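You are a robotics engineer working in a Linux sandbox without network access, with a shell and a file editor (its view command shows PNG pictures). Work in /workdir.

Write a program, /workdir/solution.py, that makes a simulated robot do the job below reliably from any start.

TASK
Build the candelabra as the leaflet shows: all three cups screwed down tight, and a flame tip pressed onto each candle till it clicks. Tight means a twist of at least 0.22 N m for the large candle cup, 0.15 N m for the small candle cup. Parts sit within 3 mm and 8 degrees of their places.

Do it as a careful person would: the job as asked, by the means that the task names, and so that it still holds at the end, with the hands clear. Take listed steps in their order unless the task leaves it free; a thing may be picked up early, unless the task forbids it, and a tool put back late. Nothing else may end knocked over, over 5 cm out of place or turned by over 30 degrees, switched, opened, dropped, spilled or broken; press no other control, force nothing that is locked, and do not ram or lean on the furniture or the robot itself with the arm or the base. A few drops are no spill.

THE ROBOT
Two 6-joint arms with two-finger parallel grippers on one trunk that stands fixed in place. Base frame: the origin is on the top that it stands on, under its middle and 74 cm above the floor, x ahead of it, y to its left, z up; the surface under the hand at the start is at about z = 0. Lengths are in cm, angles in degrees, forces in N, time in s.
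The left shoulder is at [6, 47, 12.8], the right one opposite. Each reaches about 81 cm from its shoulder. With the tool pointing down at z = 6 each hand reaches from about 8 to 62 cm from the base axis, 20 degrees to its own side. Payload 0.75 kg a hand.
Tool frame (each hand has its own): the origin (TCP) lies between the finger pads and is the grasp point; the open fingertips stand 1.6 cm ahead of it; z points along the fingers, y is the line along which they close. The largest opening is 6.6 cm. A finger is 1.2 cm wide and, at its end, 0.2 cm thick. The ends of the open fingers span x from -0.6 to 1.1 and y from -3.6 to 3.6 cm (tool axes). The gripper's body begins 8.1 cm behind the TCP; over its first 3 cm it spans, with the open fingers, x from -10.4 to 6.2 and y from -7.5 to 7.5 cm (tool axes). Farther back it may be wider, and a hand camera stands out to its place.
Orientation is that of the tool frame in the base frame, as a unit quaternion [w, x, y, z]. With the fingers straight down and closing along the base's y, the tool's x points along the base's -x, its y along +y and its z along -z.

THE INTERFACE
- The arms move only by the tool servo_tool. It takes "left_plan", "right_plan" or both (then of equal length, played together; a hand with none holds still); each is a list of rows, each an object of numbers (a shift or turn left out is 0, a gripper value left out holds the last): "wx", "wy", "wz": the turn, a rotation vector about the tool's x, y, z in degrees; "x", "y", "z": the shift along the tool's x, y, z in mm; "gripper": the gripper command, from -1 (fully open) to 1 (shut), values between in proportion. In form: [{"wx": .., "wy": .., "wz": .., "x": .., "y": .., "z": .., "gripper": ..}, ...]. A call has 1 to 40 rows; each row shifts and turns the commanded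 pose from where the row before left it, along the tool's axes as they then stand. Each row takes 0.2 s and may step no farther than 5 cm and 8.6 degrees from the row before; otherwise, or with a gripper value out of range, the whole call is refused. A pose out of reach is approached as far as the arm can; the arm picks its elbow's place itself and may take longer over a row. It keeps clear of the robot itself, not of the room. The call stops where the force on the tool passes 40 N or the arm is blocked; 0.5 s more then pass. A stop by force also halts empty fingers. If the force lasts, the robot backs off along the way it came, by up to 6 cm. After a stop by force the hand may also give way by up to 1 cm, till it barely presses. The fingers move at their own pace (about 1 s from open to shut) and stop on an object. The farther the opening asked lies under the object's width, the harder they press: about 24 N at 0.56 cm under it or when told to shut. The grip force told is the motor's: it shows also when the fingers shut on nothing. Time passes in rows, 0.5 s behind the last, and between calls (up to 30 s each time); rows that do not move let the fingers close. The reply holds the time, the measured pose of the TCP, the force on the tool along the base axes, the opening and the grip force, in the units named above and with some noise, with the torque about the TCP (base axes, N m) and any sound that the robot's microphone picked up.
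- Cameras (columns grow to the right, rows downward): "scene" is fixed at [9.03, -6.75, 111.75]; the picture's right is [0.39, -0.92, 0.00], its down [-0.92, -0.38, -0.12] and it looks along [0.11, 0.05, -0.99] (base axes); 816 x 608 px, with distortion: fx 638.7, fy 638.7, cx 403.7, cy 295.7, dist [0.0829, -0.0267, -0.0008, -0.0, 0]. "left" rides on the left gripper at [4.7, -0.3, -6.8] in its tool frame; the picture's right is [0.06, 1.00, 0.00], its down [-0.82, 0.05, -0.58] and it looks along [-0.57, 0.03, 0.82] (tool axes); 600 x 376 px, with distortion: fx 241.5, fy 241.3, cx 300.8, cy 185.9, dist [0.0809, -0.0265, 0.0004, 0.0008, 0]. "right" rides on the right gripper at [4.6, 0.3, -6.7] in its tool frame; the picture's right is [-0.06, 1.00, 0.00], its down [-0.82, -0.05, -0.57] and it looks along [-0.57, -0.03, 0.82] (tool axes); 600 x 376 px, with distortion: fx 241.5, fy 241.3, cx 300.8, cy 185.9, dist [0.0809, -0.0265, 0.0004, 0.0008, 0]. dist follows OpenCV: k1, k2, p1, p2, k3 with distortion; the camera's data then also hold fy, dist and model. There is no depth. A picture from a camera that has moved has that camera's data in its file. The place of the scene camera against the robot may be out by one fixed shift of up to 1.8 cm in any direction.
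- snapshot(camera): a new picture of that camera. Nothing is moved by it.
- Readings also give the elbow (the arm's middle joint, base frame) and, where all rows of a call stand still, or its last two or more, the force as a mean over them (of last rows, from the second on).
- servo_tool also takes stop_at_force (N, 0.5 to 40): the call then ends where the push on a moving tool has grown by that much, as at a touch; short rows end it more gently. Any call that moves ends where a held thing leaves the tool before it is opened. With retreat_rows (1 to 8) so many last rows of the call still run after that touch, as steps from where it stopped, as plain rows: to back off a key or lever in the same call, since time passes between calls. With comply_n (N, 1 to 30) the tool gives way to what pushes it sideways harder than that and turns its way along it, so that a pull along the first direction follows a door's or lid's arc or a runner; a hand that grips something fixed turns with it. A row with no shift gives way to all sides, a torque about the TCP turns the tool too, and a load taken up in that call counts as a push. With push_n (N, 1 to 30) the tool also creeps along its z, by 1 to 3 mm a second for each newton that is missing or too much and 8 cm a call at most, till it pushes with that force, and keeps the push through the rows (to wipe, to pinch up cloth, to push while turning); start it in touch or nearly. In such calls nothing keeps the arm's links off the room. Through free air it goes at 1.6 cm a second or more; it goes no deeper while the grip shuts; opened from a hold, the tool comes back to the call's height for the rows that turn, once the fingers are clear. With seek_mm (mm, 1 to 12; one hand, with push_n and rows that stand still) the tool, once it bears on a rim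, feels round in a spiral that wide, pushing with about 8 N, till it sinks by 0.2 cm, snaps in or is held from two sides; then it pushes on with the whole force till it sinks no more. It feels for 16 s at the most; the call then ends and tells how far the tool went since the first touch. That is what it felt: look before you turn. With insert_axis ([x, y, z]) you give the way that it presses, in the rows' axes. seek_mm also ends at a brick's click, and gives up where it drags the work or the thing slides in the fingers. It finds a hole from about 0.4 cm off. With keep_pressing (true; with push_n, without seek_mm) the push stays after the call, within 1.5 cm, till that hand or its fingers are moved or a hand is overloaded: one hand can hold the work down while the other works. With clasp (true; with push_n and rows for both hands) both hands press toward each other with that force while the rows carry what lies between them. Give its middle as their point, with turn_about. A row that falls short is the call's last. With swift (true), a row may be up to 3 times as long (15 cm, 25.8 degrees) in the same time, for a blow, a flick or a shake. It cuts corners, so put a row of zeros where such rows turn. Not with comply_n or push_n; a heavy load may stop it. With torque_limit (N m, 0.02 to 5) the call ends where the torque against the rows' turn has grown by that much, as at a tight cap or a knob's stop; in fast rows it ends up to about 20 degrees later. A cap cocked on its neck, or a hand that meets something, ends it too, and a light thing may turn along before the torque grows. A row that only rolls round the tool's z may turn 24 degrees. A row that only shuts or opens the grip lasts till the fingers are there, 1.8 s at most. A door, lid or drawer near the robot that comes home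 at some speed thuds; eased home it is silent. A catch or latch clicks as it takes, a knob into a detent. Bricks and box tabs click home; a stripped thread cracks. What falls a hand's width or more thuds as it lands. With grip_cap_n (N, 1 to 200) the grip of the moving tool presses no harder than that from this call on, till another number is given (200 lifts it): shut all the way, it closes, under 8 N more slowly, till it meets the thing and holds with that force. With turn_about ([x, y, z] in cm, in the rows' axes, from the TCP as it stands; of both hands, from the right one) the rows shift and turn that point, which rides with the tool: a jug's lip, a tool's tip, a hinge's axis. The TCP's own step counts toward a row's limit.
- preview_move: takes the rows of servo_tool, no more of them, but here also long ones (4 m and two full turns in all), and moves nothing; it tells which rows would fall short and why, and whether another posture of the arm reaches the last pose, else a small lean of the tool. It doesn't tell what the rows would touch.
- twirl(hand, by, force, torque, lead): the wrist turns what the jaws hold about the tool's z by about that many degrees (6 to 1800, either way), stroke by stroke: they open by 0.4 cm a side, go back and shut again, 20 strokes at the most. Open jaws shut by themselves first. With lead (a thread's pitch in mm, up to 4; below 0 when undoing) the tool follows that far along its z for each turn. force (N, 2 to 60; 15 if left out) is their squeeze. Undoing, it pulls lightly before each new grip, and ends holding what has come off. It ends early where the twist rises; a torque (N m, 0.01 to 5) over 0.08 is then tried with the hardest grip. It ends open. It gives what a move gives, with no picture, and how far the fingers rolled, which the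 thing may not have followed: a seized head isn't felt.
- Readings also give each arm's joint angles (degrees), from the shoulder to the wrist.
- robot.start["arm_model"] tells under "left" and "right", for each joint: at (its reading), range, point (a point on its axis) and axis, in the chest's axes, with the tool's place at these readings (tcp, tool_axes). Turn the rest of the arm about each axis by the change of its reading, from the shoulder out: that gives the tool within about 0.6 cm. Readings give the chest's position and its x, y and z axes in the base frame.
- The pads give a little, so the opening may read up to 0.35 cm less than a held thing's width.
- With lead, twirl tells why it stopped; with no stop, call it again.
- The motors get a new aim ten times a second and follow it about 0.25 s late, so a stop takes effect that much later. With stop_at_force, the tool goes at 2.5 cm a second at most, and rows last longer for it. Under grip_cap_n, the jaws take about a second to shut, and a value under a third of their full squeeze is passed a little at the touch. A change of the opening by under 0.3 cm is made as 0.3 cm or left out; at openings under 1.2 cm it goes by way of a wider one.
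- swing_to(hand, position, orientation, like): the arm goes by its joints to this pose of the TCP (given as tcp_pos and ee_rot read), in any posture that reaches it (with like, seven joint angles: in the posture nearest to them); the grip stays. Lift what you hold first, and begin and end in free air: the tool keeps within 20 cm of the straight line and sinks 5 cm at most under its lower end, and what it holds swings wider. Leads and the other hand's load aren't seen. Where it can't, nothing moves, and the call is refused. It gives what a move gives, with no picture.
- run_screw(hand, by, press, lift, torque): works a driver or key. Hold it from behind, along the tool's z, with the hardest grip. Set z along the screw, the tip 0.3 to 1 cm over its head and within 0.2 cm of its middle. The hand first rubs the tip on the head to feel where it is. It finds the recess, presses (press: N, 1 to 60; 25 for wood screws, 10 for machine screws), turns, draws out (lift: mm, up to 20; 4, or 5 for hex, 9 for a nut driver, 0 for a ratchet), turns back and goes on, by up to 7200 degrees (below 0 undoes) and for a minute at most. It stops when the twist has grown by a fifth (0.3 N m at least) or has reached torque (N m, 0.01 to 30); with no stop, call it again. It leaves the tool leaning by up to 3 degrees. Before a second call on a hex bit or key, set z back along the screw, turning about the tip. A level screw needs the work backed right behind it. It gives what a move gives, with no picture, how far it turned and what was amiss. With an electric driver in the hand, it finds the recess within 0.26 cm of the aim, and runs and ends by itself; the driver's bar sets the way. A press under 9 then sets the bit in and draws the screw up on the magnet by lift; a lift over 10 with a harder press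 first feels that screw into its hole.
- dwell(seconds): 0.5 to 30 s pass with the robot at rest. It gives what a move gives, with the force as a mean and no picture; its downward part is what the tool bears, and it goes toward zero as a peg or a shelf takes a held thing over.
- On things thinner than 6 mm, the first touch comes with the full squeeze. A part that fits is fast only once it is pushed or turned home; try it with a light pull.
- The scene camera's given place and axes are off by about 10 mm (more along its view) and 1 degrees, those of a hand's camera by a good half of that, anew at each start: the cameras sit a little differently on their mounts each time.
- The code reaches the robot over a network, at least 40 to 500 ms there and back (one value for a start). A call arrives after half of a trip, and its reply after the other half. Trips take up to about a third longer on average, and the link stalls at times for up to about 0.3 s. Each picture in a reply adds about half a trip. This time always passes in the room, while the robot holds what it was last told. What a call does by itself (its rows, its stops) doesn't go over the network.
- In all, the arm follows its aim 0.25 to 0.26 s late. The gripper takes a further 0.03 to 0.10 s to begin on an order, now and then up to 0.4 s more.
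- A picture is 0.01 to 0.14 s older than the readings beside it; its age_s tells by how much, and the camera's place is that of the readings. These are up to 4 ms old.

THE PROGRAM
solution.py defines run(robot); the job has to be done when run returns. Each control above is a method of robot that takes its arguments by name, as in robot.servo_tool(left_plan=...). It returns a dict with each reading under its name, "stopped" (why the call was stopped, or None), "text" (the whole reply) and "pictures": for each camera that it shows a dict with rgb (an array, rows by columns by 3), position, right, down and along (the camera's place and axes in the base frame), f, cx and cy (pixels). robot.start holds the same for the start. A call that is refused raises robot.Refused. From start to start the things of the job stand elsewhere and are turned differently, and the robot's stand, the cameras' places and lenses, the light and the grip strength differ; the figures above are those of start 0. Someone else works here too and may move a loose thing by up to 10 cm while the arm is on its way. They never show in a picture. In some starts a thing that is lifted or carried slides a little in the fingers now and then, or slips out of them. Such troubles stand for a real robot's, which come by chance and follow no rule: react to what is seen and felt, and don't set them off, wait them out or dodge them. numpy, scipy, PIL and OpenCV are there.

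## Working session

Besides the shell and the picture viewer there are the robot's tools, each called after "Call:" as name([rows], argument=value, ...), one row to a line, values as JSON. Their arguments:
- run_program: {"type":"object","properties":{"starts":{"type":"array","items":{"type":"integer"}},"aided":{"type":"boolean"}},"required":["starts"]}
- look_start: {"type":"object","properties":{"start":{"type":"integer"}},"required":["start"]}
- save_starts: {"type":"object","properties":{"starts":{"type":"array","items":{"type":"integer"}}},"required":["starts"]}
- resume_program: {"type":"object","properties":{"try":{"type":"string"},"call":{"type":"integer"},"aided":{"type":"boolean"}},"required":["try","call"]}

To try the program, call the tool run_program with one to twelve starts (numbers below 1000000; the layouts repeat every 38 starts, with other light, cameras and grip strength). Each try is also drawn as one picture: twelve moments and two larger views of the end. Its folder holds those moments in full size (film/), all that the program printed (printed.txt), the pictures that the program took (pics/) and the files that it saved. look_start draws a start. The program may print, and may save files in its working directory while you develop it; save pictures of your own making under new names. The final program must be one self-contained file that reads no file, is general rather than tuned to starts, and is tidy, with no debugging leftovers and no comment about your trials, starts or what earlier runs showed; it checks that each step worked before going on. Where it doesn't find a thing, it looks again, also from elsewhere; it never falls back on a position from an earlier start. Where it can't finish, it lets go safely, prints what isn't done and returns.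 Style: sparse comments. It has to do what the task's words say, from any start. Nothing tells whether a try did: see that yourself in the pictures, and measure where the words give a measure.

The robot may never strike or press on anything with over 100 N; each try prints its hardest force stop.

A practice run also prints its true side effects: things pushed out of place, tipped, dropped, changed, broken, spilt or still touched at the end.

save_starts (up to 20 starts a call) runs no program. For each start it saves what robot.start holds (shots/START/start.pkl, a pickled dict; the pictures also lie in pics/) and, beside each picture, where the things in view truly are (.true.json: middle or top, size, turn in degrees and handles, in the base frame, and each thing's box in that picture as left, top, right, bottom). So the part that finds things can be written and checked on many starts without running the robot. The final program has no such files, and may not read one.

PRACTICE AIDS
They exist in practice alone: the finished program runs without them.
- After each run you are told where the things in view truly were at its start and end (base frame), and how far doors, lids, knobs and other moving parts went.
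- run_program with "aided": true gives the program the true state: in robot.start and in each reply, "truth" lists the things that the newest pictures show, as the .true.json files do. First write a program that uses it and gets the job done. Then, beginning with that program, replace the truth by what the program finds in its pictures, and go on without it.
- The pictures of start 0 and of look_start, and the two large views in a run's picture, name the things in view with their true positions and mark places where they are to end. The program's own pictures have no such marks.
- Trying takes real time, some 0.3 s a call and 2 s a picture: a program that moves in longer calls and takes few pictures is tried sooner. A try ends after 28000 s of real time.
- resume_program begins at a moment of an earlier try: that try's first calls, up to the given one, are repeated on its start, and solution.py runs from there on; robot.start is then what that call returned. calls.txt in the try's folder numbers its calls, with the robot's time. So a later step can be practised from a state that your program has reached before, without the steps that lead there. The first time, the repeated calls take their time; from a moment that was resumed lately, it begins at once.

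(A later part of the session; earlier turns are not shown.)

```bash
cd /workdir; cat src/c_parts.py src/d_vision.py
```

```text
# ---------------------------------------------------------------- the parts
# Each stands upright on its origin. A candle arm's origin is the end of its peg, and it reaches along x.

BORE, SOCKET, STUD = 0.43, 1.76, 6.36


def bored(*profile):
    return [(BORE, 0), *profile, (BORE, profile[-1][1])]


def turned(*lathes):
    return [(lathe, np.eye(4)) for lathe in lathes]


def pan(radius, bore):
    return turned(Lathe([(bore, 0), (1.05, 0), (radius, 0.45), (radius, 1.08), (radius - 0.17, 1.08),
                         (radius - 0.17, 0.55), (1.05, 0.38), (bore, 0.38)]))


def cup(radius, neck, bore):
    return turned(Lathe([(bore, 0), (neck, 0), (neck, 1), (radius, 1.2), (radius, 3.1), (radius + 0.15, 3.35),
                         (radius + 0.15, 3.4), (1.12, 3.4), (1.12, 1.5), (0, 1.5), (0, 1), (bore, 1)]))


SHAPES = {
    'foot': turned(Lathe([(0, 0), (6, 0), (6, 0.6), (5.5, 0.92), (4.75, 1.2), (4.75, 1.42), (1.7, 2.5), (1.7, 3), (0, 3)]),
                   Lathe([(0, 3), (0.39, 3), (0.39, 19.6), (0.3, 19.7), (0, 19.7)], STEEL)),
    'vase': turned(Lathe(bored((1.6, 0), (1.6, 0.4), (0.95, 0.8), (1.72, 1.8), (1.88, 2.5), (1.73, 3.1), (0.92, 4.25),
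                               (1.3, 4.5), (1.3, 4.8)))),
    'bead': turned(Lathe(bored((0.9, 0), (1.45, 0.42), (1.6, 1), (1.45, 1.58), (0.9, 2)))),
    'hub': turned(Lathe(bored((2.5, 0), (2.7, 0.2), (2.7, 2.55), (2.5, 2.75))))
    + [(Hull(corners((-0.41, 0.41), (-0.41, 0.41), (2.74, 2.755)), DARK), shift(X * x)) for x in (SOCKET, -SOCKET)],
    'upper column': turned(Lathe(bored((1.1, 0), (1.1, 0.4), (0.75, 0.8), (1.04, 2), (1.05, 3.6), (0.76, 5),
                                       (1.1, 5.3), (1.1, 5.6)))),
    'large pan': pan(2.9, 0.44),
    'arm': turned(Hull(corners((-0.4, 0.4), (-0.4, 0.4), (0, 2.95))),
                  Tube([(0, 0, 2.95), (0.17, 0, 3.5), (0.53, 0, 3.8), (1.32, 0, 4.05), (3.42, 0, 2.99), (4.69, 0, 2.91),
                        (5.89, 0, 3.27), (STUD, 0, 3.9)], 0.38))
    + [(Lathe([(0, 3.79), (0.46, 3.79), (0.9, 4.2), (0.9, 5.18), (0, 5.18)]), shift(X * STUD)),
       (Lathe([(0, 5.18), (0.29, 5.18), (0.29, 6.63), (0, 6.63)], STEEL), shift(X * STUD))],
    'small pan': pan(2.3, 0.34),
    'large cup': cup(1.65, 1.0, 0.4),
    'small cup': cup(1.35, 0.8, 0.3),
    'candle': turned(Lathe([(0, 0), (1, 0), (1, 6.1), (0, 6.1)], IVORY),
                     Lathe([(0, 6.1), (0.28, 6.1), (0.28, 6.7), (0, 6.7)], DARK)),
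    'flame': turned(Lathe([(0, 0), (0.7, 0), (0.7, 1), (0.76, 1.5), (0.5, 2.25), (0.12, 3), (0, 3)])),
}


CLOUDS = {kind: np.vstack([apply(T, shape.cloud) for shape, T in shapes]) for kind, shapes in SHAPES.items()}

# The gripper in tool axes. A finger's y counts from the side of the opening.
FINGER_END = [(0.85, 0, 1.6), (-0.2, 0, 1.6)] + [(x, y, -2.5) for x in (1.68, -1.63) for y in (0.39, 1.75)]
FINGER_ROOT = FINGER_END[2:] + [(x, y, z) for x, z in ((2.9, -4), (2.9, -6.5), (-2.6, -5), (-2.4, -7))
                                for y in (0.45, 2.6)]
FINGERS = [[(Hull(np.array(points) * [1, side, 1], DARK), side) for side in (1, -1)]
           for points in (FINGER_END, FINGER_ROOT)]
BOXES = np.array([[(-2.4, 2.4), (-7.5, 7.5), (-9.4, -6.9)], [(-10.4, -2), (-2.4, 2.4), (-13.6, -8.3)],
                  [(2, 6.3), (-1.2, 1.2), (-9.5, -6)], [(-3.2, 3.2), (-3.5, 3.5), (-23, -9)]])
HOUSING = turned(*(Hull(corners(*box), DARK) for box in BOXES))
FOREARM = np.array([[(-3.5, 3.5), (-4, 4), (-4, 32)]])
WIDEST = 6.6


def fingers(opening, pieces=FINGERS):
    return [(hull, shift(Y * side * opening / 2)) for piece in pieces for hull, side in piece]
# ---------------------------------------------------------------- fitting shapes to pictures

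FINE = 4


class Var:
    """An uncertain link in a chain of poses: its value, and the spread about where it began."""

    def __init__(self, T=np.eye(4), shift_spread=0.0, turn_spread=0.0):
        self.T = self.prior = T
        self.spread = np.r_[np.ones(3) * shift_spread, np.ones(3) * turn_spread]


@contextlib.contextmanager
def spreads(links, factor):
    """Lets these links be that much looser for a while."""
    before = [var.spread for var in links]
    for var in links:
        var.spread = var.spread * factor
    yield
    for var, spread in zip(links, before):
        var.spread = spread


def resolve(chain):
    T, links = np.eye(4), []
    for link in chain:
        T = T @ (link.T if isinstance(link, Var) else link)
        if isinstance(link, Var) and link.spread.any():
            links.append((link, T))
    return T, links


class Body:
    """Shapes, each at its offset, at the end of a chain of poses. With a margin it only hides others."""

    def __init__(self, shapes, chain, margin=None):
        self.shapes, self.chain, self.margin = shapes, chain, margin

    @property
    def pose(self):
        return resolve(self.chain)[0]


class Sight:
    """A picture, the chain that leads to its camera, and the bodies to look for in it."""

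    def __init__(self, picture, chain, bodies=()):
        self.chain, self.bodies, self.rgb = chain, list(bodies), picture['rgb']
        self.focal = np.array([picture['f'], picture.get('fy', picture['f'])])
        self.centre = np.array([picture['cx'], picture['cy']])
        self.lens = np.array(picture.get('dist', np.zeros(5)), float)
        self.size = np.array(self.rgb.shape[1::-1])
        self.smooth = cv2.GaussianBlur(self.rgb.astype(np.float32), (0, 0), 0.6)

    @property
    def pose(self):
        return resolve(self.chain)[0]

    def project(self, points, camera=None):
        Q = apply(inv(self.pose if camera is None else camera), points)
        x, y = np.moveaxis(Q[..., :2] / np.maximum(Q[..., 2:], 1e-3), -1, 0)
        r2 = np.minimum(x * x + y * y, 2.6)
        k1, k2, p1, p2, k3 = self.lens
        k = 1 + r2 * (k1 + r2 * (k2 + r2 * k3))
        return np.stack([x * k + 2 * p1 * x * y + p2 * (r2 + 2 * x * x),
                         y * k + p1 * (r2 + 2 * y * y) + 2 * p2 * x * y], -1) * self.focal + self.centre

    def rays(self, pixels):
        pixels = np.asarray(pixels, float)
        K = np.array([[self.focal[0], 0, self.centre[0]], [0, self.focal[1], self.centre[1]], Z])
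        flat = cv2.undistortPointsIter(pixels.reshape(-1, 1, 2), K, self.lens, None, None, (3, 20, 1e-7))
        return unit(np.insert(flat.reshape(pixels.shape), 2, 1, -1)) @ self.pose[:3, :3].T

    def on_plane(self, pixels, height):
        eye, rays = self.pose[:3, 3], self.rays(pixels)
        return eye + rays * (height - eye[2]) / np.minimum(rays[..., 2:], -0.02)

    def inside(self, pixels, border=3):
        return ((pixels > border) & (pixels < self.size - 1 - border)).all(-1)

    def sees(self, points):
        camera = self.pose
        seen = self.inside(self.project(points, camera)) & (unit(points - camera[:3, 3]) @ camera[:3, 2] > 0.4)
        seen[seen] = ~self.hidden(points[seen], [body for body in self.bodies if body.margin is not None])
        return seen

    def showing(self, bodies):
        view = copy.copy(self)
        view.bodies = self.bodies + list(bodies)
        return view

    def hidden(self, points, bodies):
        eye = self.pose[:3, 3]
        out = np.zeros(len(points), bool)
        for body in bodies:
            T = body.pose
            for shape, offset in body.shapes:
                back = inv(T @ offset)
                extra = () if body.margin is None or not isinstance(shape, Hull) else (body.margin,)
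                out[~out] = shape.hides(apply(back, points[~out]), apply(back, eye), *extra)
        return out

    def outline(self, body, others=None, spacing=2.5):
        """The body's edges that can be seen, in its own frame, each followed by its tone."""
        T, camera = body.pose, self.pose
        rows = []
        for shape, offset in body.shapes:
            eye = apply(inv(T @ offset), camera[:3, 3])
            E = shape.edges(eye, spacing * norm(eye - shape.cloud.mean(0)) / self.focal[0])
            rows.append(np.column_stack([apply(offset, E[:, :3]), E[:, 3:6] @ offset[:3, :3].T,
                                         E[:, 6:9] @ offset[:3, :3].T, E[:, 9], np.tile(shape.tone, (len(E), 1))]))
        E = np.vstack(rows)
        P = apply(T, E[:, :3])
        keep = self.inside(self.project(P, camera)) & ((P - camera[:3, 3]) @ camera[:3, 2] > 1)
        keep[keep] = ~self.hidden(P[keep], self.bodies if others is None else [body, *others])
        return E[keep]

    def trace(self, T, E):
        """Places, pixels, outward normals in the picture, and pixels gained per cm, of edges at pose T."""
        P = apply(T, E[:, :3])
        pixels = self.project(P[:, None] + np.vstack([np.zeros(3), np.eye(3) * 0.01]))
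        slope = (pixels[:, 1:] - pixels[:, :1]) * 100
        tangent, outward = (np.einsum('ni,nij->nj', E[:, k:k + 3] @ T[:3, :3].T, slope) for k in (3, 6))
        normal = unit(tangent[:, ::-1] * [1, -1])
        normal *= np.where((normal * outward).sum(1) < 0, -1, 1)[:, None]
        return P, pixels[:, 0], normal, np.einsum('nij,nj->ni', slope, normal)

    def measure(self, pixels, normal, reach, tones):
        """Offset to the nearest clear edge along each normal, and how far to trust it.

        A wide search takes only edges with the right tone on their inner side.
        """
        t = np.arange(-reach - 1, reach + 1.01, 0.5)
        colour = sample(self.smooth, pixels[:, None] + normal[:, None] * t[:, None], cv2.INTER_CUBIC)
        step, t = norm((colour[:, 2:] - colour[:, :-2]) * [0.7, 0.8, 1.3], axis=2), t[1:-1]
        if reach > FINE:
            level = np.einsum('ntc,nc->nt', np.log(colour.clip(0) + 8), tones)
            step = np.where(tones.any(1, keepdims=True), (level[:, :-2] - level[:, 2:]).clip(0), step / 2)
        peak = np.zeros_like(step)
        peak[:, 1:-1] = (step[:, 1:-1] >= step[:, 2:]) & (step[:, 1:-1] > step[:, :-2])
        i = np.arange(len(step))
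        j = (peak * np.minimum(step, 30) * np.exp(-(t / reach) ** 2)).argmax(1).clip(1, len(t) - 2)
        a, b, c = step[i, j - 1], step[i, j], step[i, j + 1]
        offset = t[j] + 0.25 * (a - c) / np.minimum(a - 2 * b + c, -1e-6) * peak[i, j]
        return offset, ((b - 3) / 10).clip(0, 1) * peak[i, j]


def sample(image, pixels, mode=cv2.INTER_LINEAR):
    pixels = pixels.astype(np.float32)
    return cv2.remap(image, pixels[..., 0], pixels[..., 1], mode, borderMode=cv2.BORDER_REPLICATE)


class Fit:
    """Moves every free link until the bodies' edges lie on the edges in the sights."""

    def __init__(self, sights, reaches=(6, 4, 3, 2, 1.5, 1.5)):
        self.pairs = [(s, b) for s in sights for b in s.bodies if b.margin is None]
        self.columns = {}
        for sight, body in self.pairs:
            for var, _ in resolve(sight.chain)[1] + resolve(body.chain)[1]:
                self.columns.setdefault(var, 6 * len(self.columns))
        self.size = 6 * len(self.columns)
        spread = np.concatenate([var.spread for var in self.columns])
        self.stiffness = np.maximum(spread, 1e-5) ** -2.0
        for k, reach in enumerate(reaches):
            if k % 3 == 0:
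                self.edges = [s.outline(b) for s, b in self.pairs]
            self.improve(reach)

    def lever(self, chain, points, gains):
        J = np.zeros((len(points), self.size))
        for var, T in resolve(chain)[1]:
            k = self.columns.get(var)
            if k is not None:
                J[:, k:k + 3] += gains @ T[:3, :3]
                J[:, k + 3:k + 6] += np.radians(np.cross(points - T[:3, 3], gains) @ T[:3, :3])
        return J

    def improve(self, reach):
        blocks = []
        for (sight, body), E in zip(self.pairs, self.edges):
            if len(E):
                P, pixels, normal, gains = sight.trace(body.pose, E)
                offset, trust = sight.measure(pixels, normal, reach, E[:, 10:])
                worth = np.maximum(E[:, 9], 0.4 * (reach <= FINE))
                J = self.lever(body.chain, P, gains) - self.lever(sight.chain, P, gains)
                used = np.flatnonzero(J.any(0))
                blocks.append((sight, body, J[:, used], used, offset, trust * worth, worth))
        pull = -np.concatenate([twist(inv(var.prior) @ var.T) for var in self.columns]) * self.stiffness
        step = np.zeros(self.size)
        for k in range(4):
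            H, g = np.diag(self.stiffness), pull.copy()
            for _, _, J, used, offset, trust, _ in blocks:
                weight = trust / (1 + ((offset - J @ step[used]) / (0.3 * reach)) ** 2) ** (1 if k else 0.5)
                weight = weight / (0.6 * reach) ** 2
                H[np.ix_(used, used)] += J.T @ (J * weight[:, None])
                g[used] += J.T @ (weight * offset)
            step = np.linalg.solve(H, g)
        for var, k in self.columns.items():
            var.T = var.T @ motion(step[k:k + 6])
        self.information = H
        self.hits = [(s, b, (trust * (abs(offset - J @ step[used]) < 0.7)).sum(), most.sum())
                     for s, b, J, used, offset, trust, most in blocks]

    def score(self, body=None, sight=None):
        """The share of the expected edges that were found."""
        rows = [(h, n) for s, b, h, n in self.hits if body in (None, b) and sight in (None, s)]
        return sum(h for h, _ in rows) / (sum(n for _, n in rows) + 5)

    def doubt(self, chain, other, point):
        """Standard deviations along x, y and z of a point on one chain against another chain."""
        P = np.tile(point, (3, 1))
        J = self.lever(chain, P, np.eye(3)) - self.lever(other, P, np.eye(3))
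        return np.sqrt(np.diag(J @ np.linalg.solve(self.information, J.T)))
```

```bash
cd /workdir; cat src/e_arm.py src/f_plan.py
```

```text
# ---------------------------------------------------------------- the arms

AXES = (Z, Y, Y, Z, Y, Z)
LINKS = [shift(v) for v in (0, 0, (6, 0, 30), (0, 0, 30), 0, 0)]
HAND = shift((0, 0, 20))
LIMITS = np.array([[-175, -104, 2, -175, -105, -175], [175, 70, 178, 175, 126, 175]])
FRICTION = np.array([0.35, 0.8, 0.6, 0.4, 0.3, 0.6])


class Trouble(Exception):
    """A step did not work out."""


def forward(q, count=6):
    T = np.eye(4)
    for link, axis, angle in zip(LINKS[:count], AXES, q):
        T = T @ link @ turn(axis * angle)
    return T @ HAND if count == 6 else T


def backward(T):
    """Joint angles, with the wrist bent either way, for a tool pose seen from the shoulder."""
    wrist, upper = T[:3, 3] - 20 * T[:3, 2], np.hypot(6, 30)
    bend = (wrist @ wrist - upper ** 2 - 900) / (60 * upper)
    if abs(bend) > 1:
        return []
    bend, lean = np.arccos(bend), np.arctan2(6, 30)
    rise = np.arctan2(np.hypot(*wrist[:2]), wrist[2]) - np.arctan2(30 * np.sin(bend), upper + 30 * np.cos(bend))
    q = np.array([bearing(wrist), np.degrees(rise - lean), np.degrees(bend + lean)])
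    M = forward(q, 3)[:3, :3].T @ T[:3, :3]
    a, b, c = bearing(M[:2, 2]), between(M[:, 2], Z), bearing((-M[2, 0], M[2, 1]))
    return [np.r_[q, a, b, c], np.r_[q, wrap(a + 180), -b, wrap(c + 180)]]


def nearest(options, q):
    return min(options, key=lambda other: abs(other - q).sum(), default=None)


def sag(q):
    """How far the motors' aim has to lead the joints against the arm's weight."""
    return np.array([0, -0.025 * np.hypot(*forward(q, 4)[:2, 3]), -0.55, 0, 0, 0])


class Link:
    """The line to the robot, with its latest readings."""

    def __init__(self, robot):
        self.robot, self.readings, self.clicks = robot, robot.start, 0

    def call(self, name, **arguments):
        try:
            reply = getattr(self.robot, name)(**arguments)
        except self.robot.Refused as refusal:
            raise Trouble(f'{name} was refused: {refusal}') from refusal
        if 'left_tcp_pos' in reply:
            self.readings = reply
        self.clicks += 'click' in str(reply.get('sound', ''))
        return reply


class Arm:
    """One arm. 'Read' poses are the robot's own; all others are corrected by the calibration."""

    def __init__(self, link, name, side):
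        self.link, self.name, self.side = link, name, side
        self.shoulder = shift((6, 47 * side, 12.8))
        self.base = Var(self.shoulder, (0.5, 0.3, 0.1), 0.5)
        self.offsets = [Var(np.eye(4), 0, 2 * axis) for axis in AXES]
        self.told_mount = inv(self.read) @ told_pose(link.readings['pictures'][name])
        self.mount = Var(self.told_mount, 0.6, 0.3)
        self.correction = np.zeros(6)
        self.held = self.hold = self.table = self.last_sight = None
        self.forget_aim()

    @property
    def read(self):
        w, x, y, z = self.link.readings[self.name + '_ee_rot']
        T = shift(self.link.readings[self.name + '_tcp_pos'])
        T[:3, :3] = Rotation.from_quat([x, y, z, w]).as_matrix()
        return T

    @property
    def joints(self):
        mirror = -self.side
        return np.delete(self.link.readings[self.name + '_joint angles'], 2) * [mirror, 1, 1, mirror, 1, mirror]

    @property
    def opening(self):
        return self.link.readings[self.name + '_gripper_width']

    @property
    def pose(self):
        return resolve(self.chain())[0]

    def chain(self, read=None):
        q, links = self.joints, [self.base]
        for link, axis, angle, offset in zip(LINKS, AXES, q, self.offsets):
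            links += [link @ turn(axis * angle), offset]
        return links + [HAND @ inv(self.shoulder @ forward(q)) @ (self.read if read is None else read)]

    def calibration(self):
        return [self.base, self.mount, *self.offsets]

    def adopt_calibration(self):
        self.correction = np.array([twist(offset.T)[3:] @ axis for offset, axis in zip(self.offsets, AXES)])

    def frame(self, q, count=6):
        return self.base.T @ forward(q + self.correction, count)

    def solutions(self, T, margin=4):
        options = [q - self.correction for q in backward(inv(self.base.T) @ T)]
        return [q for q in options if (q > LIMITS[0] + margin).all() and (q < LIMITS[1] - margin).all() and q[2] > 20]

    def forget_aim(self):
        self.aim = self.shoulder @ forward(self.joints + sag(self.joints))

    def play(self, aims, **options):
        """Sends the motors' aim through these read poses. False if the robot stopped short."""
        for k in range(0, len(aims), 40):
            chunk = aims[k:k + 40]
            steps = [twist(inv(A) @ B) * [10, 10, 10, 1, 1, 1] for A, B in zip([self.aim] + chunk, chunk)]
            plan = [dict(zip(('x', 'y', 'z', 'wx', 'wy', 'wz'), map(float, step))) for step in steps]
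            if self.link.call('servo_tool', **{self.name + '_plan': plan}, **options)['stopped']:
                self.forget_aim()
                return False
            self.aim = chunk[-1]
        return True

    def follow(self, path):
        """Moves through joint positions, straight from each to the next."""
        q = self.joints + sag(self.joints)
        tracked = nearest(backward(inv(self.shoulder) @ self.aim), q)
        if tracked is not None and abs(tracked - q).max() < 5:
            q = q + np.clip(tracked - q, -FRICTION, FRICTION)
        self.aim, aims = self.shoulder @ forward(q), []
        for goal in path:
            goal = goal + sag(goal)
            dense = [self.shoulder @ forward(q + (goal - q) * t) for t in np.linspace(0, 1, 9)]
            pace = max(max(norm(d[:3]) / 4, norm(d[3:]) / 7.5) for d in (twist(inv(A) @ B) for A, B in zip(dense, dense[1:])))
            count = int(max(8 * pace, abs(goal - q).max() / 10)) + 1
            shares = np.r_[0.35, np.arange(1, count), count - 0.35, count] / count
            aims += [self.shoulder @ forward(q + (goal - q) * t) for t in shares]
            q = goal
        if not self.play(aims + aims[-1:]):
            raise Trouble('the arm met something on its way')

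    def push(self, shift_by, turn_by=np.zeros(3), pace=2.0, **options):
        """Shifts and turns the aim by so much, in base axes."""
        q = self.joints
        back = (self.shoulder @ forward(q) @ inv(self.frame(q)))[:3, :3]
        goal = placed(turn(back @ turn_by) @ self.aim, self.aim[:3, 3] + back @ shift_by)
        count = int(max(norm(shift_by) / pace, norm(turn_by) / 7)) + 1
        return self.play([blend(self.aim, goal, (k + 1) / count) for k in range(count)], **options)

    def error(self, goal, point=np.zeros(3)):
        """The shift that a point in tool axes still has to make, and the tool's turn, in base axes."""
        now = self.pose
        return apply(goal, point) - apply(now, point), twist(goal @ inv(now))[3:]

    def slide(self, goal, within=0.3, pace=2.0):
        """Goes straight to a pose nearby."""
        for _ in range(4):
            gap, angle = self.error(goal)
            if norm(gap) < within and norm(angle) < 1:
                return
            if not self.push(gap, angle, pace):
                raise Trouble('the hand met something')

    def creep(self, goal, way, distances, point=np.zeros(3), free=0.0, give=0.2):
        """Closes in on goal along a way, in steps that keep a point of the tool on its line.

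        Nearer than free, it stops where the tool falls behind by give. Returns the distance left.
        """
        due = self.error(goal, point)[0] @ way
        for distance in distances:
            gap, angle = self.error(goal, point)
            left = gap @ way
            if due > free:
                due += 0.8 * (left - due)
            elif left - due > give:
                return left
            angle = 0.5 * angle * (norm(angle) > 0.4)
            swing = np.cross(np.radians(angle), self.pose[:3, :3] @ point)
            if not self.push(0.65 * (gap - left * way) + (due - distance) * way - swing, angle, 0.5):
                raise Trouble('the hand met something')
            due = distance
        return self.error(goal, point)[0] @ way

    def grip(self, opening, force=200):
        if abs(opening - self.opening) < 0.1:
            return
        plan = [{'gripper': float(np.clip(1 - 2 * opening / WIDEST, -1, 1))}]
        self.link.call('servo_tool', **{self.name + '_plan': plan}, grip_cap_n=force)

    def look(self):
        """A new picture, and the chain to the hand as it stood then."""
        picture = self.link.call('snapshot', camera=self.name)['pictures'][self.name]
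        hand = self.chain(told_pose(picture) @ inv(self.told_mount)) + [Var(np.eye(4), 0.08, 0.15)]
        sight = Sight(picture, hand + [self.mount], [Body(fingers(self.opening), hand, 0.06)])
        sight.arm, sight.hand, self.last_sight = self, hand, sight
        return sight

    def body(self, hand=None):
        return Body(fingers(self.opening) + HOUSING, hand or self.chain(), 0.15)

    def load(self):
        return apply(self.hold, CLOUDS[self.held.kind]) if self.held else None

    def cloud(self):
        forearm = np.vstack([ring(4, z, 2.5) for z in np.arange(-4, 33, 2.5)])
        points = np.vstack([apply(T, hull.cloud) for hull, T in self.body().shapes])
        if self.held:
            points = np.vstack([points, self.load()])
        return thinned(np.vstack([apply(self.pose, points), apply(self.frame(self.joints, 3), forearm)]), 0.8)


def told_pose(picture):
    u, _, v = np.linalg.svd(np.column_stack([picture['right'], picture['down'], picture['along']]))
    T = shift(picture['position'])
    T[:3, :3] = u @ v
    return T
# ---------------------------------------------------------------- keeping clear of things

def box_distance(points, boxes):
    beyond = np.maximum(boxes[:, :, 0] - points[:, None], points[:, None] - boxes[:, :, 1])
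    return (norm(beyond.clip(0), axis=2) + beyond.max(2).clip(None, 0)).min(initial=99)


class Space:
    """Tells how much room an arm has among some points, and finds ways through them."""

    def __init__(self, arm, points, opening=None, load=None):
        self.arm, self.points, self.load = arm, points, load
        self.tall = points[points[:, 2] > 8]
        self.fingers = fingers(arm.opening if opening is None else opening)
        self.extremes = np.vstack([apply(T, hull.points) for hull, T in self.fingers + HOUSING])
        if load is not None:
            self.fingers = self.fingers + [(Hull(load[ConvexHull(load).vertices][::3]), np.eye(4))]
            self.extremes = np.vstack([self.extremes, self.fingers[-1][0].points])

    def gaps(self, T):
        """Room round the fingers with their load, and round the gripper's housing."""
        centre = apply(T, -9 * Z)
        near = apply(inv(T), self.points[(abs(self.points - centre) < 20).all(1)])
        front = near[(abs(near) < 10).all(1)]
        heights = apply(T, self.extremes)[:, 2]
        low = self.extremes[:, 2] > -3
        return (min(heights[low].min(), *(hull.distance(front - F[:3, 3]).min(initial=99) for hull, F in self.fingers)),
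                min(heights[~low].min(), box_distance(near, BOXES)))

    def forearm_gap(self, q):
        T = self.arm.frame(q, 3)
        return min(box_distance(apply(inv(T), self.tall), FOREARM), apply(T, 30 * Z)[2] - 4)

    def room(self, q):
        return min(*self.gaps(self.arm.frame(q)), self.forearm_gap(q))

    def open_between(self, a, b, margin, ends):
        """Whether a straight move has the margin; round the ends it may be as tight as they are."""
        sweep = abs(b - a) @ [1.0, 1.0, 0.9, 0.3, 0.4, 0.2] + 1e-6
        t = 0
        while True:
            q = a + (b - a) * min(t, 1)
            need = min(margin, *(tight - 0.2 + 0.05 * norm(q - end) for end, tight in ends))
            spare = self.room(q) - need
            if spare < 0 or t >= 1:
                return spare >= 0
            t += np.clip(spare, 1.0, 4.0) / sweep

    def route(self, goal, margin=2.0):
        """Joint positions that lead to goal."""
        start = self.arm.joints
        ends = [(q, self.room(q)) for q in (start, goal)]

        def leg(a, b):
            stops = [a, *wrist_crossing(a, b), b]
            return stops[1:] if all(self.open_between(p, q, margin, ends) for p, q in zip(stops, stops[1:])) else None

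        direct = leg(start, goal)
        if direct:
            return direct
        dice = np.random.default_rng(0)
        trees = [[(start, [start])], [(goal, [goal])]]
        for attempt in range(500):
            grown, other = trees[attempt % 2], trees[1 - attempt % 2]
            q, trail = grown[dice.integers(len(grown)) if attempt > 20 else 0]
            new = q + (other[0][0] - q) * dice.uniform(0, 0.6) + dice.normal(size=6) * [12, 8, 8, 10, 10, 10]
            new = np.clip(new - np.array([0, 22, 4, 0, 0, 0]) * dice.random(), LIMITS[0] + [0, 0, 25, 5, 5, 5], LIMITS[1] - 8)
            if abs(new[4]) < 12 or self.room(new) < margin or not leg(q, new):
                continue
            grown.append((new, trail + [new]))
            for q, rest in sorted(other, key=lambda node: norm(node[0] - new))[:3]:
                if leg(new, q):
                    stops = (trail + [new] + rest[::-1])[::-1 if attempt % 2 else 1]
                    path, i = [], 0
                    while i < len(stops) - 1:
                        j = next((j for j in range(len(stops) - 1, i + 1, -1) if leg(stops[i], stops[j])), i + 1)
                        path, i = path + wrist_crossing(stops[i], stops[j]) + [stops[j]], j
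                    return path
        raise Trouble(f'the {self.arm.name} arm finds no free way')


def wrist_crossing(a, b):
    """Two stops that take the wrist through straight by its middle joint alone."""
    if a[4] * b[4] >= 0:
        return []
    middle = a + (b - a) * a[4] / (a[4] - b[4])
    return [np.r_[middle[:4], np.sign(q[4]) * 9, middle[5]] for q in (a, b)]


def strain(q):
    """How ill a posture suits fine work: stretched, wrist near straight, or near a joint's end."""
    spare = np.minimum(q - LIMITS[0], LIMITS[1] - q)
    return (max(0, 60 - q[2]) / 20) ** 2 + (max(0, 28 - abs(q[4])) / 8) ** 2 + ((20 - spare).clip(0) ** 2).sum() / 200
```

```bash
cd /workdir; cat src/g_find.py src/h_bench.py
```

```text
# ---------------------------------------------------------------- finding the parts

RACK = 2.1
COMPASS = ring(1, 0, np.pi / 8)[:, :2]
CENTRES = {kind: (cloud.min(0) + cloud.max(0)) / 2 for kind, cloud in CLOUDS.items()}
SKINS = {kind: thinned(np.vstack([apply(T, shape.cloud) for shape, T in shapes if shape.tone == BRASS]), 0.6)
         for kind, shapes in SHAPES.items() if kind not in ('foot', 'candle')}


class Part:
    def __init__(self, kind, pose):
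        self.kind = kind
        self.lay(pose)

    def lay(self, pose, spread=1.5):
        """The part lies loose; one that stands on the table or a rack can only shift and spin."""
        centre = apply(pose, CENTRES[self.kind])
        low = apply(pose, CLOUDS[self.kind])[:, 2].min()
        steady = abs(pose[2, 2]) > 0.9999 and self.kind != 'arm'
        rise, lean = (0.02 if abs(low) < 0.01 else 0.15, 0.2) if steady else (0.4, 20)
        self.chain = [Var(shift(centre), (spread, spread, rise), (lean, lean, 30)), shift(-centre) @ pose]

    def mount(self, host, offset, play, lean, spin):
        self.chain = host.chain + [Var(offset, play, (lean, lean, spin))]

    def ground(self):
        """Sets a part that is nearly on the table right down on it."""
        low = self.cloud()[:, 2].min()
        self.lay(shift(-low * Z * (low < 0.6)) @ self.pose)

    @property
    def pose(self):
        return resolve(self.chain)[0]

    @property
    def centre(self):
        return apply(self.pose, CENTRES[self.kind])

    def cloud(self):
        return apply(self.pose, CLOUDS[self.kind])

    def body(self, margin=None):
        return Body(SHAPES[self.kind], self.chain, margin)


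class Spot:
    """A patch of a picture that may be a part."""

    def __init__(self, sight, pixels, height, clipped):
        self.sight, self.pixels, self.clipped = sight, pixels, clipped
        self.middle = (pixels.min(0) + pixels.max(0)) / 2
        self.place = sight.on_plane(self.middle, height)
        ray = self.place - sight.pose[:3, 3]
        self.far, self.steep = norm(ray), -unit(ray)[2]
        self.scale = ray @ sight.pose[:3, 2] / sight.focal[0]
        self.area = len(pixels) * self.scale ** 3 * sight.focal[0] / self.far
        self.worth = self.steep / self.far * (0.3 if clipped else 1) * min(self.area, 6) ** 0.5

    def usable(self):
        return self.steep > 0.45 and self.far < 55 and -6 < self.place[0] < 70 and -66 < self.place[1] < 56


def table_colour(sights):
    samples, grid = [], corners(range(6, 50, 2), range(-50, 42, 2), [0])
    for sight in sights:
        seen = grid[sight.sees(grid)]
        samples += list(sample(sight.smooth, sight.project(seen)[None])[0]) if len(seen) else []
    return np.median(np.log(np.array(samples) + 4), 0)


def tints(sight):
    """How much brighter, redder and bluer than the table each pixel is."""
    red, green, blue = np.moveaxis(np.log(sight.smooth + 4) - sight.arm.table, 2, 0)
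    return green, red - green, blue - green


def covered(sight, bodies, grow):
    mask, camera = np.zeros(sight.rgb.shape[:2], np.uint8), sight.pose
    for body in bodies:
        T = body.pose
        for shape, offset in body.shapes:
            points = apply(T @ offset, shape.cloud)
            points = points[unit(points - camera[:3, 3]) @ camera[:3, 2] > 0.3]
            if len(points) > 2:
                cv2.fillConvexPoly(mask, cv2.convexHull(sight.project(points, camera).round().astype(np.int32)), 1)
    return cv2.dilate(mask, np.ones((2 * grow + 1,) * 2, np.uint8)) > 0


def patches(mask, bridge=1):
    labels = ndimage.label(cv2.dilate(mask.astype(np.uint8), np.ones((bridge, bridge))), np.ones((3, 3)))[0] * mask
    return [np.argwhere(labels[box] == k + 1)[:, ::-1] + [box[1].start, box[0].start]
            for k, box in enumerate(ndimage.find_objects(labels))]


def brass_mask(sight):
    bright, red, blue = tints(sight)
    yellow = (bright > -1.5) & (red < 0.12 - 0.45 * blue)
    glint = (bright - cv2.morphologyEx(bright, cv2.MORPH_OPEN, np.ones((17, 17))) > 0.15) & (bright > 0.1)
    fringe = (yellow & (blue < -0.16) & (bright > -0.2)) | (glint & (red < -0.06))
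    mask = ndimage.binary_dilation(yellow & (blue < -0.27), iterations=6, mask=fringe)
    return ndimage.binary_fill_holes(cv2.morphologyEx(mask.astype(np.uint8), cv2.MORPH_CLOSE, np.ones((3, 3))))


def brass_spots(sight, known=()):
    blocked = covered(sight, [b for b in sight.bodies if b.margin is not None] + [p.body() for p in known], 2)
    mask = brass_mask(sight) & ~blocked
    blocked[[0, -1]] = blocked[:, [0, -1]] = True
    sight.astray = ndimage.distance_transform_edt(~(mask | blocked)).astype(np.float32)
    beside = ndimage.binary_dilation(blocked)
    spots = [Spot(sight, P, 2.0, beside[P[:, 1], P[:, 0]].any()) for P in patches(mask, 3) if len(P) > 25]
    return [spot for spot in spots if spot.usable() and 0.9 < spot.area < 160]


def wick_spots(sight, known=()):
    """Small black dots on ivory, as the pin on a candle's top."""
    bright, _, blue = tints(sight)
    around = cv2.morphologyEx(bright, cv2.MORPH_CLOSE, np.ones((15, 15)))
    blocked = covered(sight, [b for b in sight.bodies if b.margin is not None] + [p.body() for p in known], 1)
    spots = []
    for P in patches((around - bright > 0.45) & ~blocked):
        if 3 < len(P) < 250:
            spot = Spot(sight, P, 6.5, False)
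            if spot.usable() and 0.12 < spot.area < 0.7 and (around - bright)[P[:, 1], P[:, 0]].max() > 0.8:
                rim = sight.project(ring(0.75, -0.4, 0.3) + spot.place)[None]
                if np.percentile(sample(blue, rim), 30) > -0.02 and np.percentile(sample(bright, rim), 20) > -0.45:
                    spots.append(spot)
    return spots


def grouped(spots, radius):
    """Spots from different sights that lie on one thing, the best first."""
    groups = []
    for spot in sorted(spots, key=lambda s: -s.worth):
        home = next((g for g in groups if norm(g[0].place - spot.place) < radius), None)
        if home is None:
            groups.append([spot])
        elif all(other.sight is not spot.sight for other in home):
            home.append(spot)
    return groups


def attitudes(kind, fallen):
    if kind != 'arm':
        return [turn(X * 180)] + [turn(Z * a) @ turn(X * 90) for a in range(0, 360, 20)] if fallen else [np.eye(4)]
    return [turn(Z * a) @ turn(Y * pitch) @ turn(X * roll) for a in range(0, 360, 30)
            for pitch in (-30, 0, 30) for roll in range(0, 360, 45)]


def mismatch(kind, poses, spots):
    """How far, in cm, a part at each pose is off the brass, and the spots are off the part."""
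    points = np.einsum('nij,mj->nmi', poses[:, :3, :3], SKINS[kind]) + poses[:, None, :3, 3]
    misses = []
    for spot in spots:
        pixels = spot.sight.project(points)
        slip = (spot.middle - (pixels.min(1) + pixels.max(1)) / 2).clip(-2.5, 2.5) * (not spot.clipped)
        pixels += slip[:, None]
        short = ((spot.pixels @ COMPASS.T).max(0) - (pixels @ COMPASS.T).max(1)) * spot.scale
        astray = sample(spot.sight.astray, pixels).mean(1) * spot.scale
        extent = abs(short.clip(0 if spot.clipped else -0.7, 0.7)).mean(1)
        misses.append(np.minimum(extent * (0.4 if kind == 'arm' else 1) + 3 * astray, 0.9) + 0.3 * astray
                      + 0.1 * norm(slip, axis=1) * spot.scale)
    return np.mean(misses, 0)


def guesses(kind, spots, fallen):
    """The poses of a part that best match the spots, each after its mismatch."""
    poses = np.array(attitudes(kind, fallen) * 2)
    points = np.einsum('nij,mj->nmi', poses[:, :3, :3], SKINS[kind])
    middle = (points.min(1) + points.max(1)) / 2
    floor = np.repeat([0, 1.0 if kind == 'arm' else RACK], len(poses) // 2)
    height = floor + middle[:, 2] - points[..., 2].min(1)
    eye, ray = spots[0].sight.pose[:3, 3], spots[0].sight.rays(spots[0].middle)
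    poses[:, :3, 3] = eye + ray * ((height - eye[2]) / ray[2])[:, None] - middle
    dice, free = np.random.default_rng(0), kind == 'arm'
    poses = poses[mismatch(kind, poses, spots).argsort()[:24 if free else 3]]
    for spread in (0.8, 0.7, 0.6, 0.5, 0.4, 0.3, 0.25, 0.2, 0.15) if free else (0.4, 0.2):
        jitter = dice.normal(size=(23, 6)) * spread * [1, 1, free, 17 * free, 17 * free, 17 * free]
        nudges = np.array([np.eye(4)] + [motion(v) for v in jitter])
        pivots = np.array([shift(apply(T, CENTRES[kind])) for T in poses])[:, None]
        tries = pivots @ nudges @ np.linalg.inv(pivots) @ poses[:, None]
        misses = mismatch(kind, tries.reshape(-1, 4, 4), spots).reshape(len(poses), -1)
        poses = tries[np.arange(len(poses)), misses.argmin(1)]
    return list(zip(misses.min(1), poses))


def settle(part, sights, reaches=(7, 5, 4, 3, 2, 1.5, 1.5), others=()):
    """Fits one part in some sights and tells how well it matches."""
    if not sights:
        return 0
    body = part.body()
    views = [sight.showing([body] + [other.body(0) for other in others]) for sight in sights]
    if part.kind == 'hub' and abs(part.pose[2, 2]) > 0.9:
        part.chain[-1] = part.chain[-1] @ turn(Z * socket_bearing(part.pose, sights))
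    return Fit(views, reaches).score()


def socket_bearing(pose, sights):
    angles = np.arange(-90, 90, 4)
    holes = np.array([apply(pose @ turn(Z * a), corners((-SOCKET, SOCKET), (-0.2, 0.2), [2.75])) for a in angles])
    return angles[sum(np.log(sample(s.smooth, s.project(holes)) + 4).sum((1, 2)) for s in sights).argmin()]


def candidates(sights, kinds, known, fallen=False):
    """Parts that could be the unexplained things in the sights, each after its score."""
    found = []
    if 'candle' in kinds:
        for group in grouped([spot for sight in sights for spot in wick_spots(sight, known)], 1.5):
            part = Part('candle', shift(group[0].place * [1, 1, 0]))
            found.append((settle(part, best_views(sights, part.centre)), part))
    kinds = sorted(set(kinds) & set(SKINS))
    for group in grouped([spot for sight in sights for spot in brass_spots(sight, known)] if kinds else [], 3.2):
        options = [sorted(((miss, kind, T) for miss, T in guesses(kind, group[:4], fallen)), key=first)[:3] for kind in kinds]
        for miss, kind, T in itertools.chain(*sorted(options, key=lambda best: best[0][0])[:5]):
            if miss < 0.8:
                part = Part(kind, T)
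                found.append((settle(part, best_views(sights, part.centre)) - 0.25 * miss, part))
    return found


def identify(sights, wanted, known, least=0.5):
    """Finds as many of the kinds wanted as the sights show, taking them off the list."""
    parts = []
    for fallen in (False, False, True):
        for score, part in sorted(candidates(sights, wanted, known + parts, fallen) if wanted else [], key=first)[::-1]:
            if score > least and part.kind in wanted and all(norm(part.centre - p.centre) > 2.2 for p in known + parts):
                wanted.remove(part.kind)
                parts.append(part)
    return parts


def best_views(sights, point, count=4):
    views = [s for s in sights if s.sees(point + corners((-1, 1), (-1, 1), [0])).all()]
    return sorted(views, key=lambda s: norm(s.pose[:3, 3] - point))[:count]


def finger_sight(arm, sights):
    """The open fingers against a background blended from many sights."""
    view = copy.copy(sights[0])
    view.smooth = np.percentile([sight.smooth for sight in sights], 70, axis=0).astype(np.float32)
    view.chain = [arm.mount]
    view.bodies = [Body(fingers(WIDEST, FINGERS[:1]), []), Body(fingers(WIDEST, FINGERS[1:]), [], 0.05)]
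    return view


def bundle(sights, parts, extra, reaches):
    views = []
    for sight in sights:
        near = [part.body() for part in parts if norm(part.centre - sight.pose[:3, 3]) < 55]
        views.append(sight.showing(near))
    return Fit(views + extra, reaches)
# ---------------------------------------------------------------- the bench: what is where

# Where the left hand looks from: x, y, z, heading, tilt. The right hand mirrors it.
SURVEY = [(33, 29, 26, 105, 0), (28, 30, 26, 90, 0), (39, 34, 22, 45, 30), (44, 21, 28, 0, 0), (22, 20, 26, -45, 40),
          (30, 24, 26, -75, 0), (33, 11, 26, -90, 0), (38, 20, 26, -105, 35), (33, 42, 22, -135, 0),
          (42, 54, 22, -120, 0), (28, 21, 26, 165, 15)]
REST = (27, 45, 24, -30, 0)


def pillar(x, y, radius, low, high):
    return np.vstack([ring(radius, z, 1.5) for z in np.arange(low, high, 1.5)]) + [x, y, 0]


STAND = np.vstack([pillar(0, 0, 4.8, 0.5, 12), pillar(0, 0, 3, 12, 65)]
                  + [pillar(6, y, radius, 1, high) for y in (47, -47) for radius, high in ((11, 2), (7.5, 22))])
UNSEEN = np.vstack([corners(range(8, 48, 2), range(-22, 22, 2), [20]), corners(range(53, 70, 2), range(-40, 40, 2), [10, 18, 26])])


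def station(arm, x, y, z, heading, tilt):
    return max(arm.solutions(placed(pointing(heading * arm.side, tilt), (x, y * arm.side, z))), key=lambda q: q[4])


KIT = ['vase', 'bead', 'hub', 'upper column', 'large pan', 'large cup'] + ['arm', 'small pan', 'small cup'] * 2 \
    + ['candle', 'flame'] * 3
GRID_SHAPE = 80, 134
GRID = corners(*map(range, GRID_SHAPE), [0]) - [6, 70, 0]


def calibrate(arms, sights):
    """Finds the foot and the parts, and with them how the arms and cameras truly stand."""
    grips = []
    for arm in arms:
        own = [sight for sight in sights if sight.arm is arm]
        arm.table = table_colour(own)
        grips.append(finger_sight(arm, own))
        if Fit(grips[-1:], (60, 50, 40, 30, 20, 15, 10, 8, 6, 5, 4, 3, 2, 2)).score() < 0.5:
            raise Trouble(f'the {arm.name} camera does not show its fingers')
    large = [spot for sight in sights for spot in brass_spots(sight) if spot.area > 55 and spot.place[0] < 52]
    spots = max(grouped(large, 9), key=len, default=[])
    if len(spots) < 2:
        raise Trouble('the foot is not to be seen')
    foot = Part('foot', shift(np.median([spot.place for spot in spots], 0) * [1, 1, 0]))
    plate = Body(SHAPES['foot'][:1], foot.chain)
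    Fit([spot.sight.showing([plate]) for spot in spots] + grips, (35, 30, 25, 20, 15, 10, 8, 6, 4))
    bundle(sights, [foot], grips, (8, 6, 5, 4, 3, 2))
    links = [var for arm in arms for var in arm.calibration()]
    slack = [sight.hand[-1] for sight in sights]
    with spreads(links, 0), spreads(slack, 3):
        parts = [foot] + identify(sights, list(KIT), [foot])
    bundle(sights, parts, grips, (6, 5, 4, 3, 2, 1.5))
    for var in links:
        var.spread = np.zeros(6)
    for arm in arms:
        arm.adopt_calibration()
    return parts


def clutter(sights, parts):
    """How high anything but the parts may stand on each cell of the grid."""
    votes = np.zeros((2, 2, len(GRID)))
    for sight in sights:
        bright, red, blue = tints(sight)
        bare = (blue > -0.2) & (blue < 0.09) & (abs(red) < 0.15) & (bright > -0.6)
        rack = (bright < -0.3) & (bright > -1.8) & (red > 0) & (blue > -0.3) & (blue < 0.45)
        blocked = covered(sight, [body for body in sight.bodies if body.margin is not None] + [p.body() for p in parts], 2)
        for tally, mask, height in zip(votes, (bare, rack), (0, RACK)):
            rays = GRID + Z * height - sight.pose[:3, 3]
            pixels = sight.project(GRID + Z * height)
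            seen = np.flatnonzero(sight.inside(pixels) & (unit(rays) @ sight.pose[:3, 2] > 0.4) & (unit(rays)[:, 2] < -0.4))
            column, row = pixels[seen].round().astype(int).T
            tally[0, seen] += mask[row, column] & ~blocked[row, column]
            tally[1, seen] += ~blocked[row, column]
    (bare, looks), (rack, rack_looks) = votes.reshape(2, 2, *GRID_SHAPE)
    rack = ndimage.binary_opening(rack > 0.6 * rack_looks, np.ones((2, 2)))
    rack = ndimage.binary_closing(rack, np.ones((7, 7)))
    beneath = (cKDTree(np.vstack([p.cloud()[:, :2] for p in parts])).query(GRID[:, :2])[0] < 2).reshape(GRID_SHAPE)
    unknown = (bare <= 0.3 * looks) & ~rack & ~beneath
    bulk = ndimage.binary_closing(ndimage.binary_opening(unknown, np.ones((3, 3))), np.ones((3, 3)))
    slope = np.where((GRID[:, 0] > 46) & (abs(GRID[:, 1]) < 45), 2.5, 0.8)
    return np.maximum(slope * ndimage.distance_transform_edt(bulk).ravel(), RACK * (rack | unknown).ravel())


class Bench:
    """The two arms among the parts."""

    def __init__(self, robot):
        self.link = Link(robot)
        self.arms = [Arm(self.link, 'left', 1), Arm(self.link, 'right', -1)]
        self.parts, self.fixed = [], np.vstack([STAND, UNSEEN])

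    def other(self, arm):
        return self.arms[arm is self.arms[0]]

    def obstacles(self, *skip):
        held = [arm.held for arm in self.arms]
        return np.vstack([self.fixed] + [part.cloud() for part in self.parts if part not in skip and part not in held])

    def go(self, arm, q):
        points = np.vstack([self.obstacles(), self.other(arm).cloud()])
        arm.follow(Space(arm, points, load=arm.load()).route(q))

    def rest(self, arm):
        q = station(arm, *REST)
        if abs(arm.joints - q).max() > 5:
            self.go(arm, q)

    def look(self, arm):
        sight = arm.look()
        sight.bodies.append(self.other(arm).body())
        return sight

    def tour(self):
        sights = []
        self.rest(self.arms[1])
        for arm in self.arms:
            for view in SURVEY:
                self.go(arm, station(arm, *view))
                sights.append(self.look(arm))
            self.rest(arm)
        return sights

    def survey(self):
        for arm in self.arms:
            arm.follow([arm.joints - [0, 9, 0, 0, 0, 0]])
        sights = self.tour()
        self.parts = calibrate(self.arms, sights)
        self.heights = clutter(sights, self.parts)
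        self.fixed = np.vstack([STAND, (GRID + Z * self.heights[:, None])[self.heights > 0]])
```

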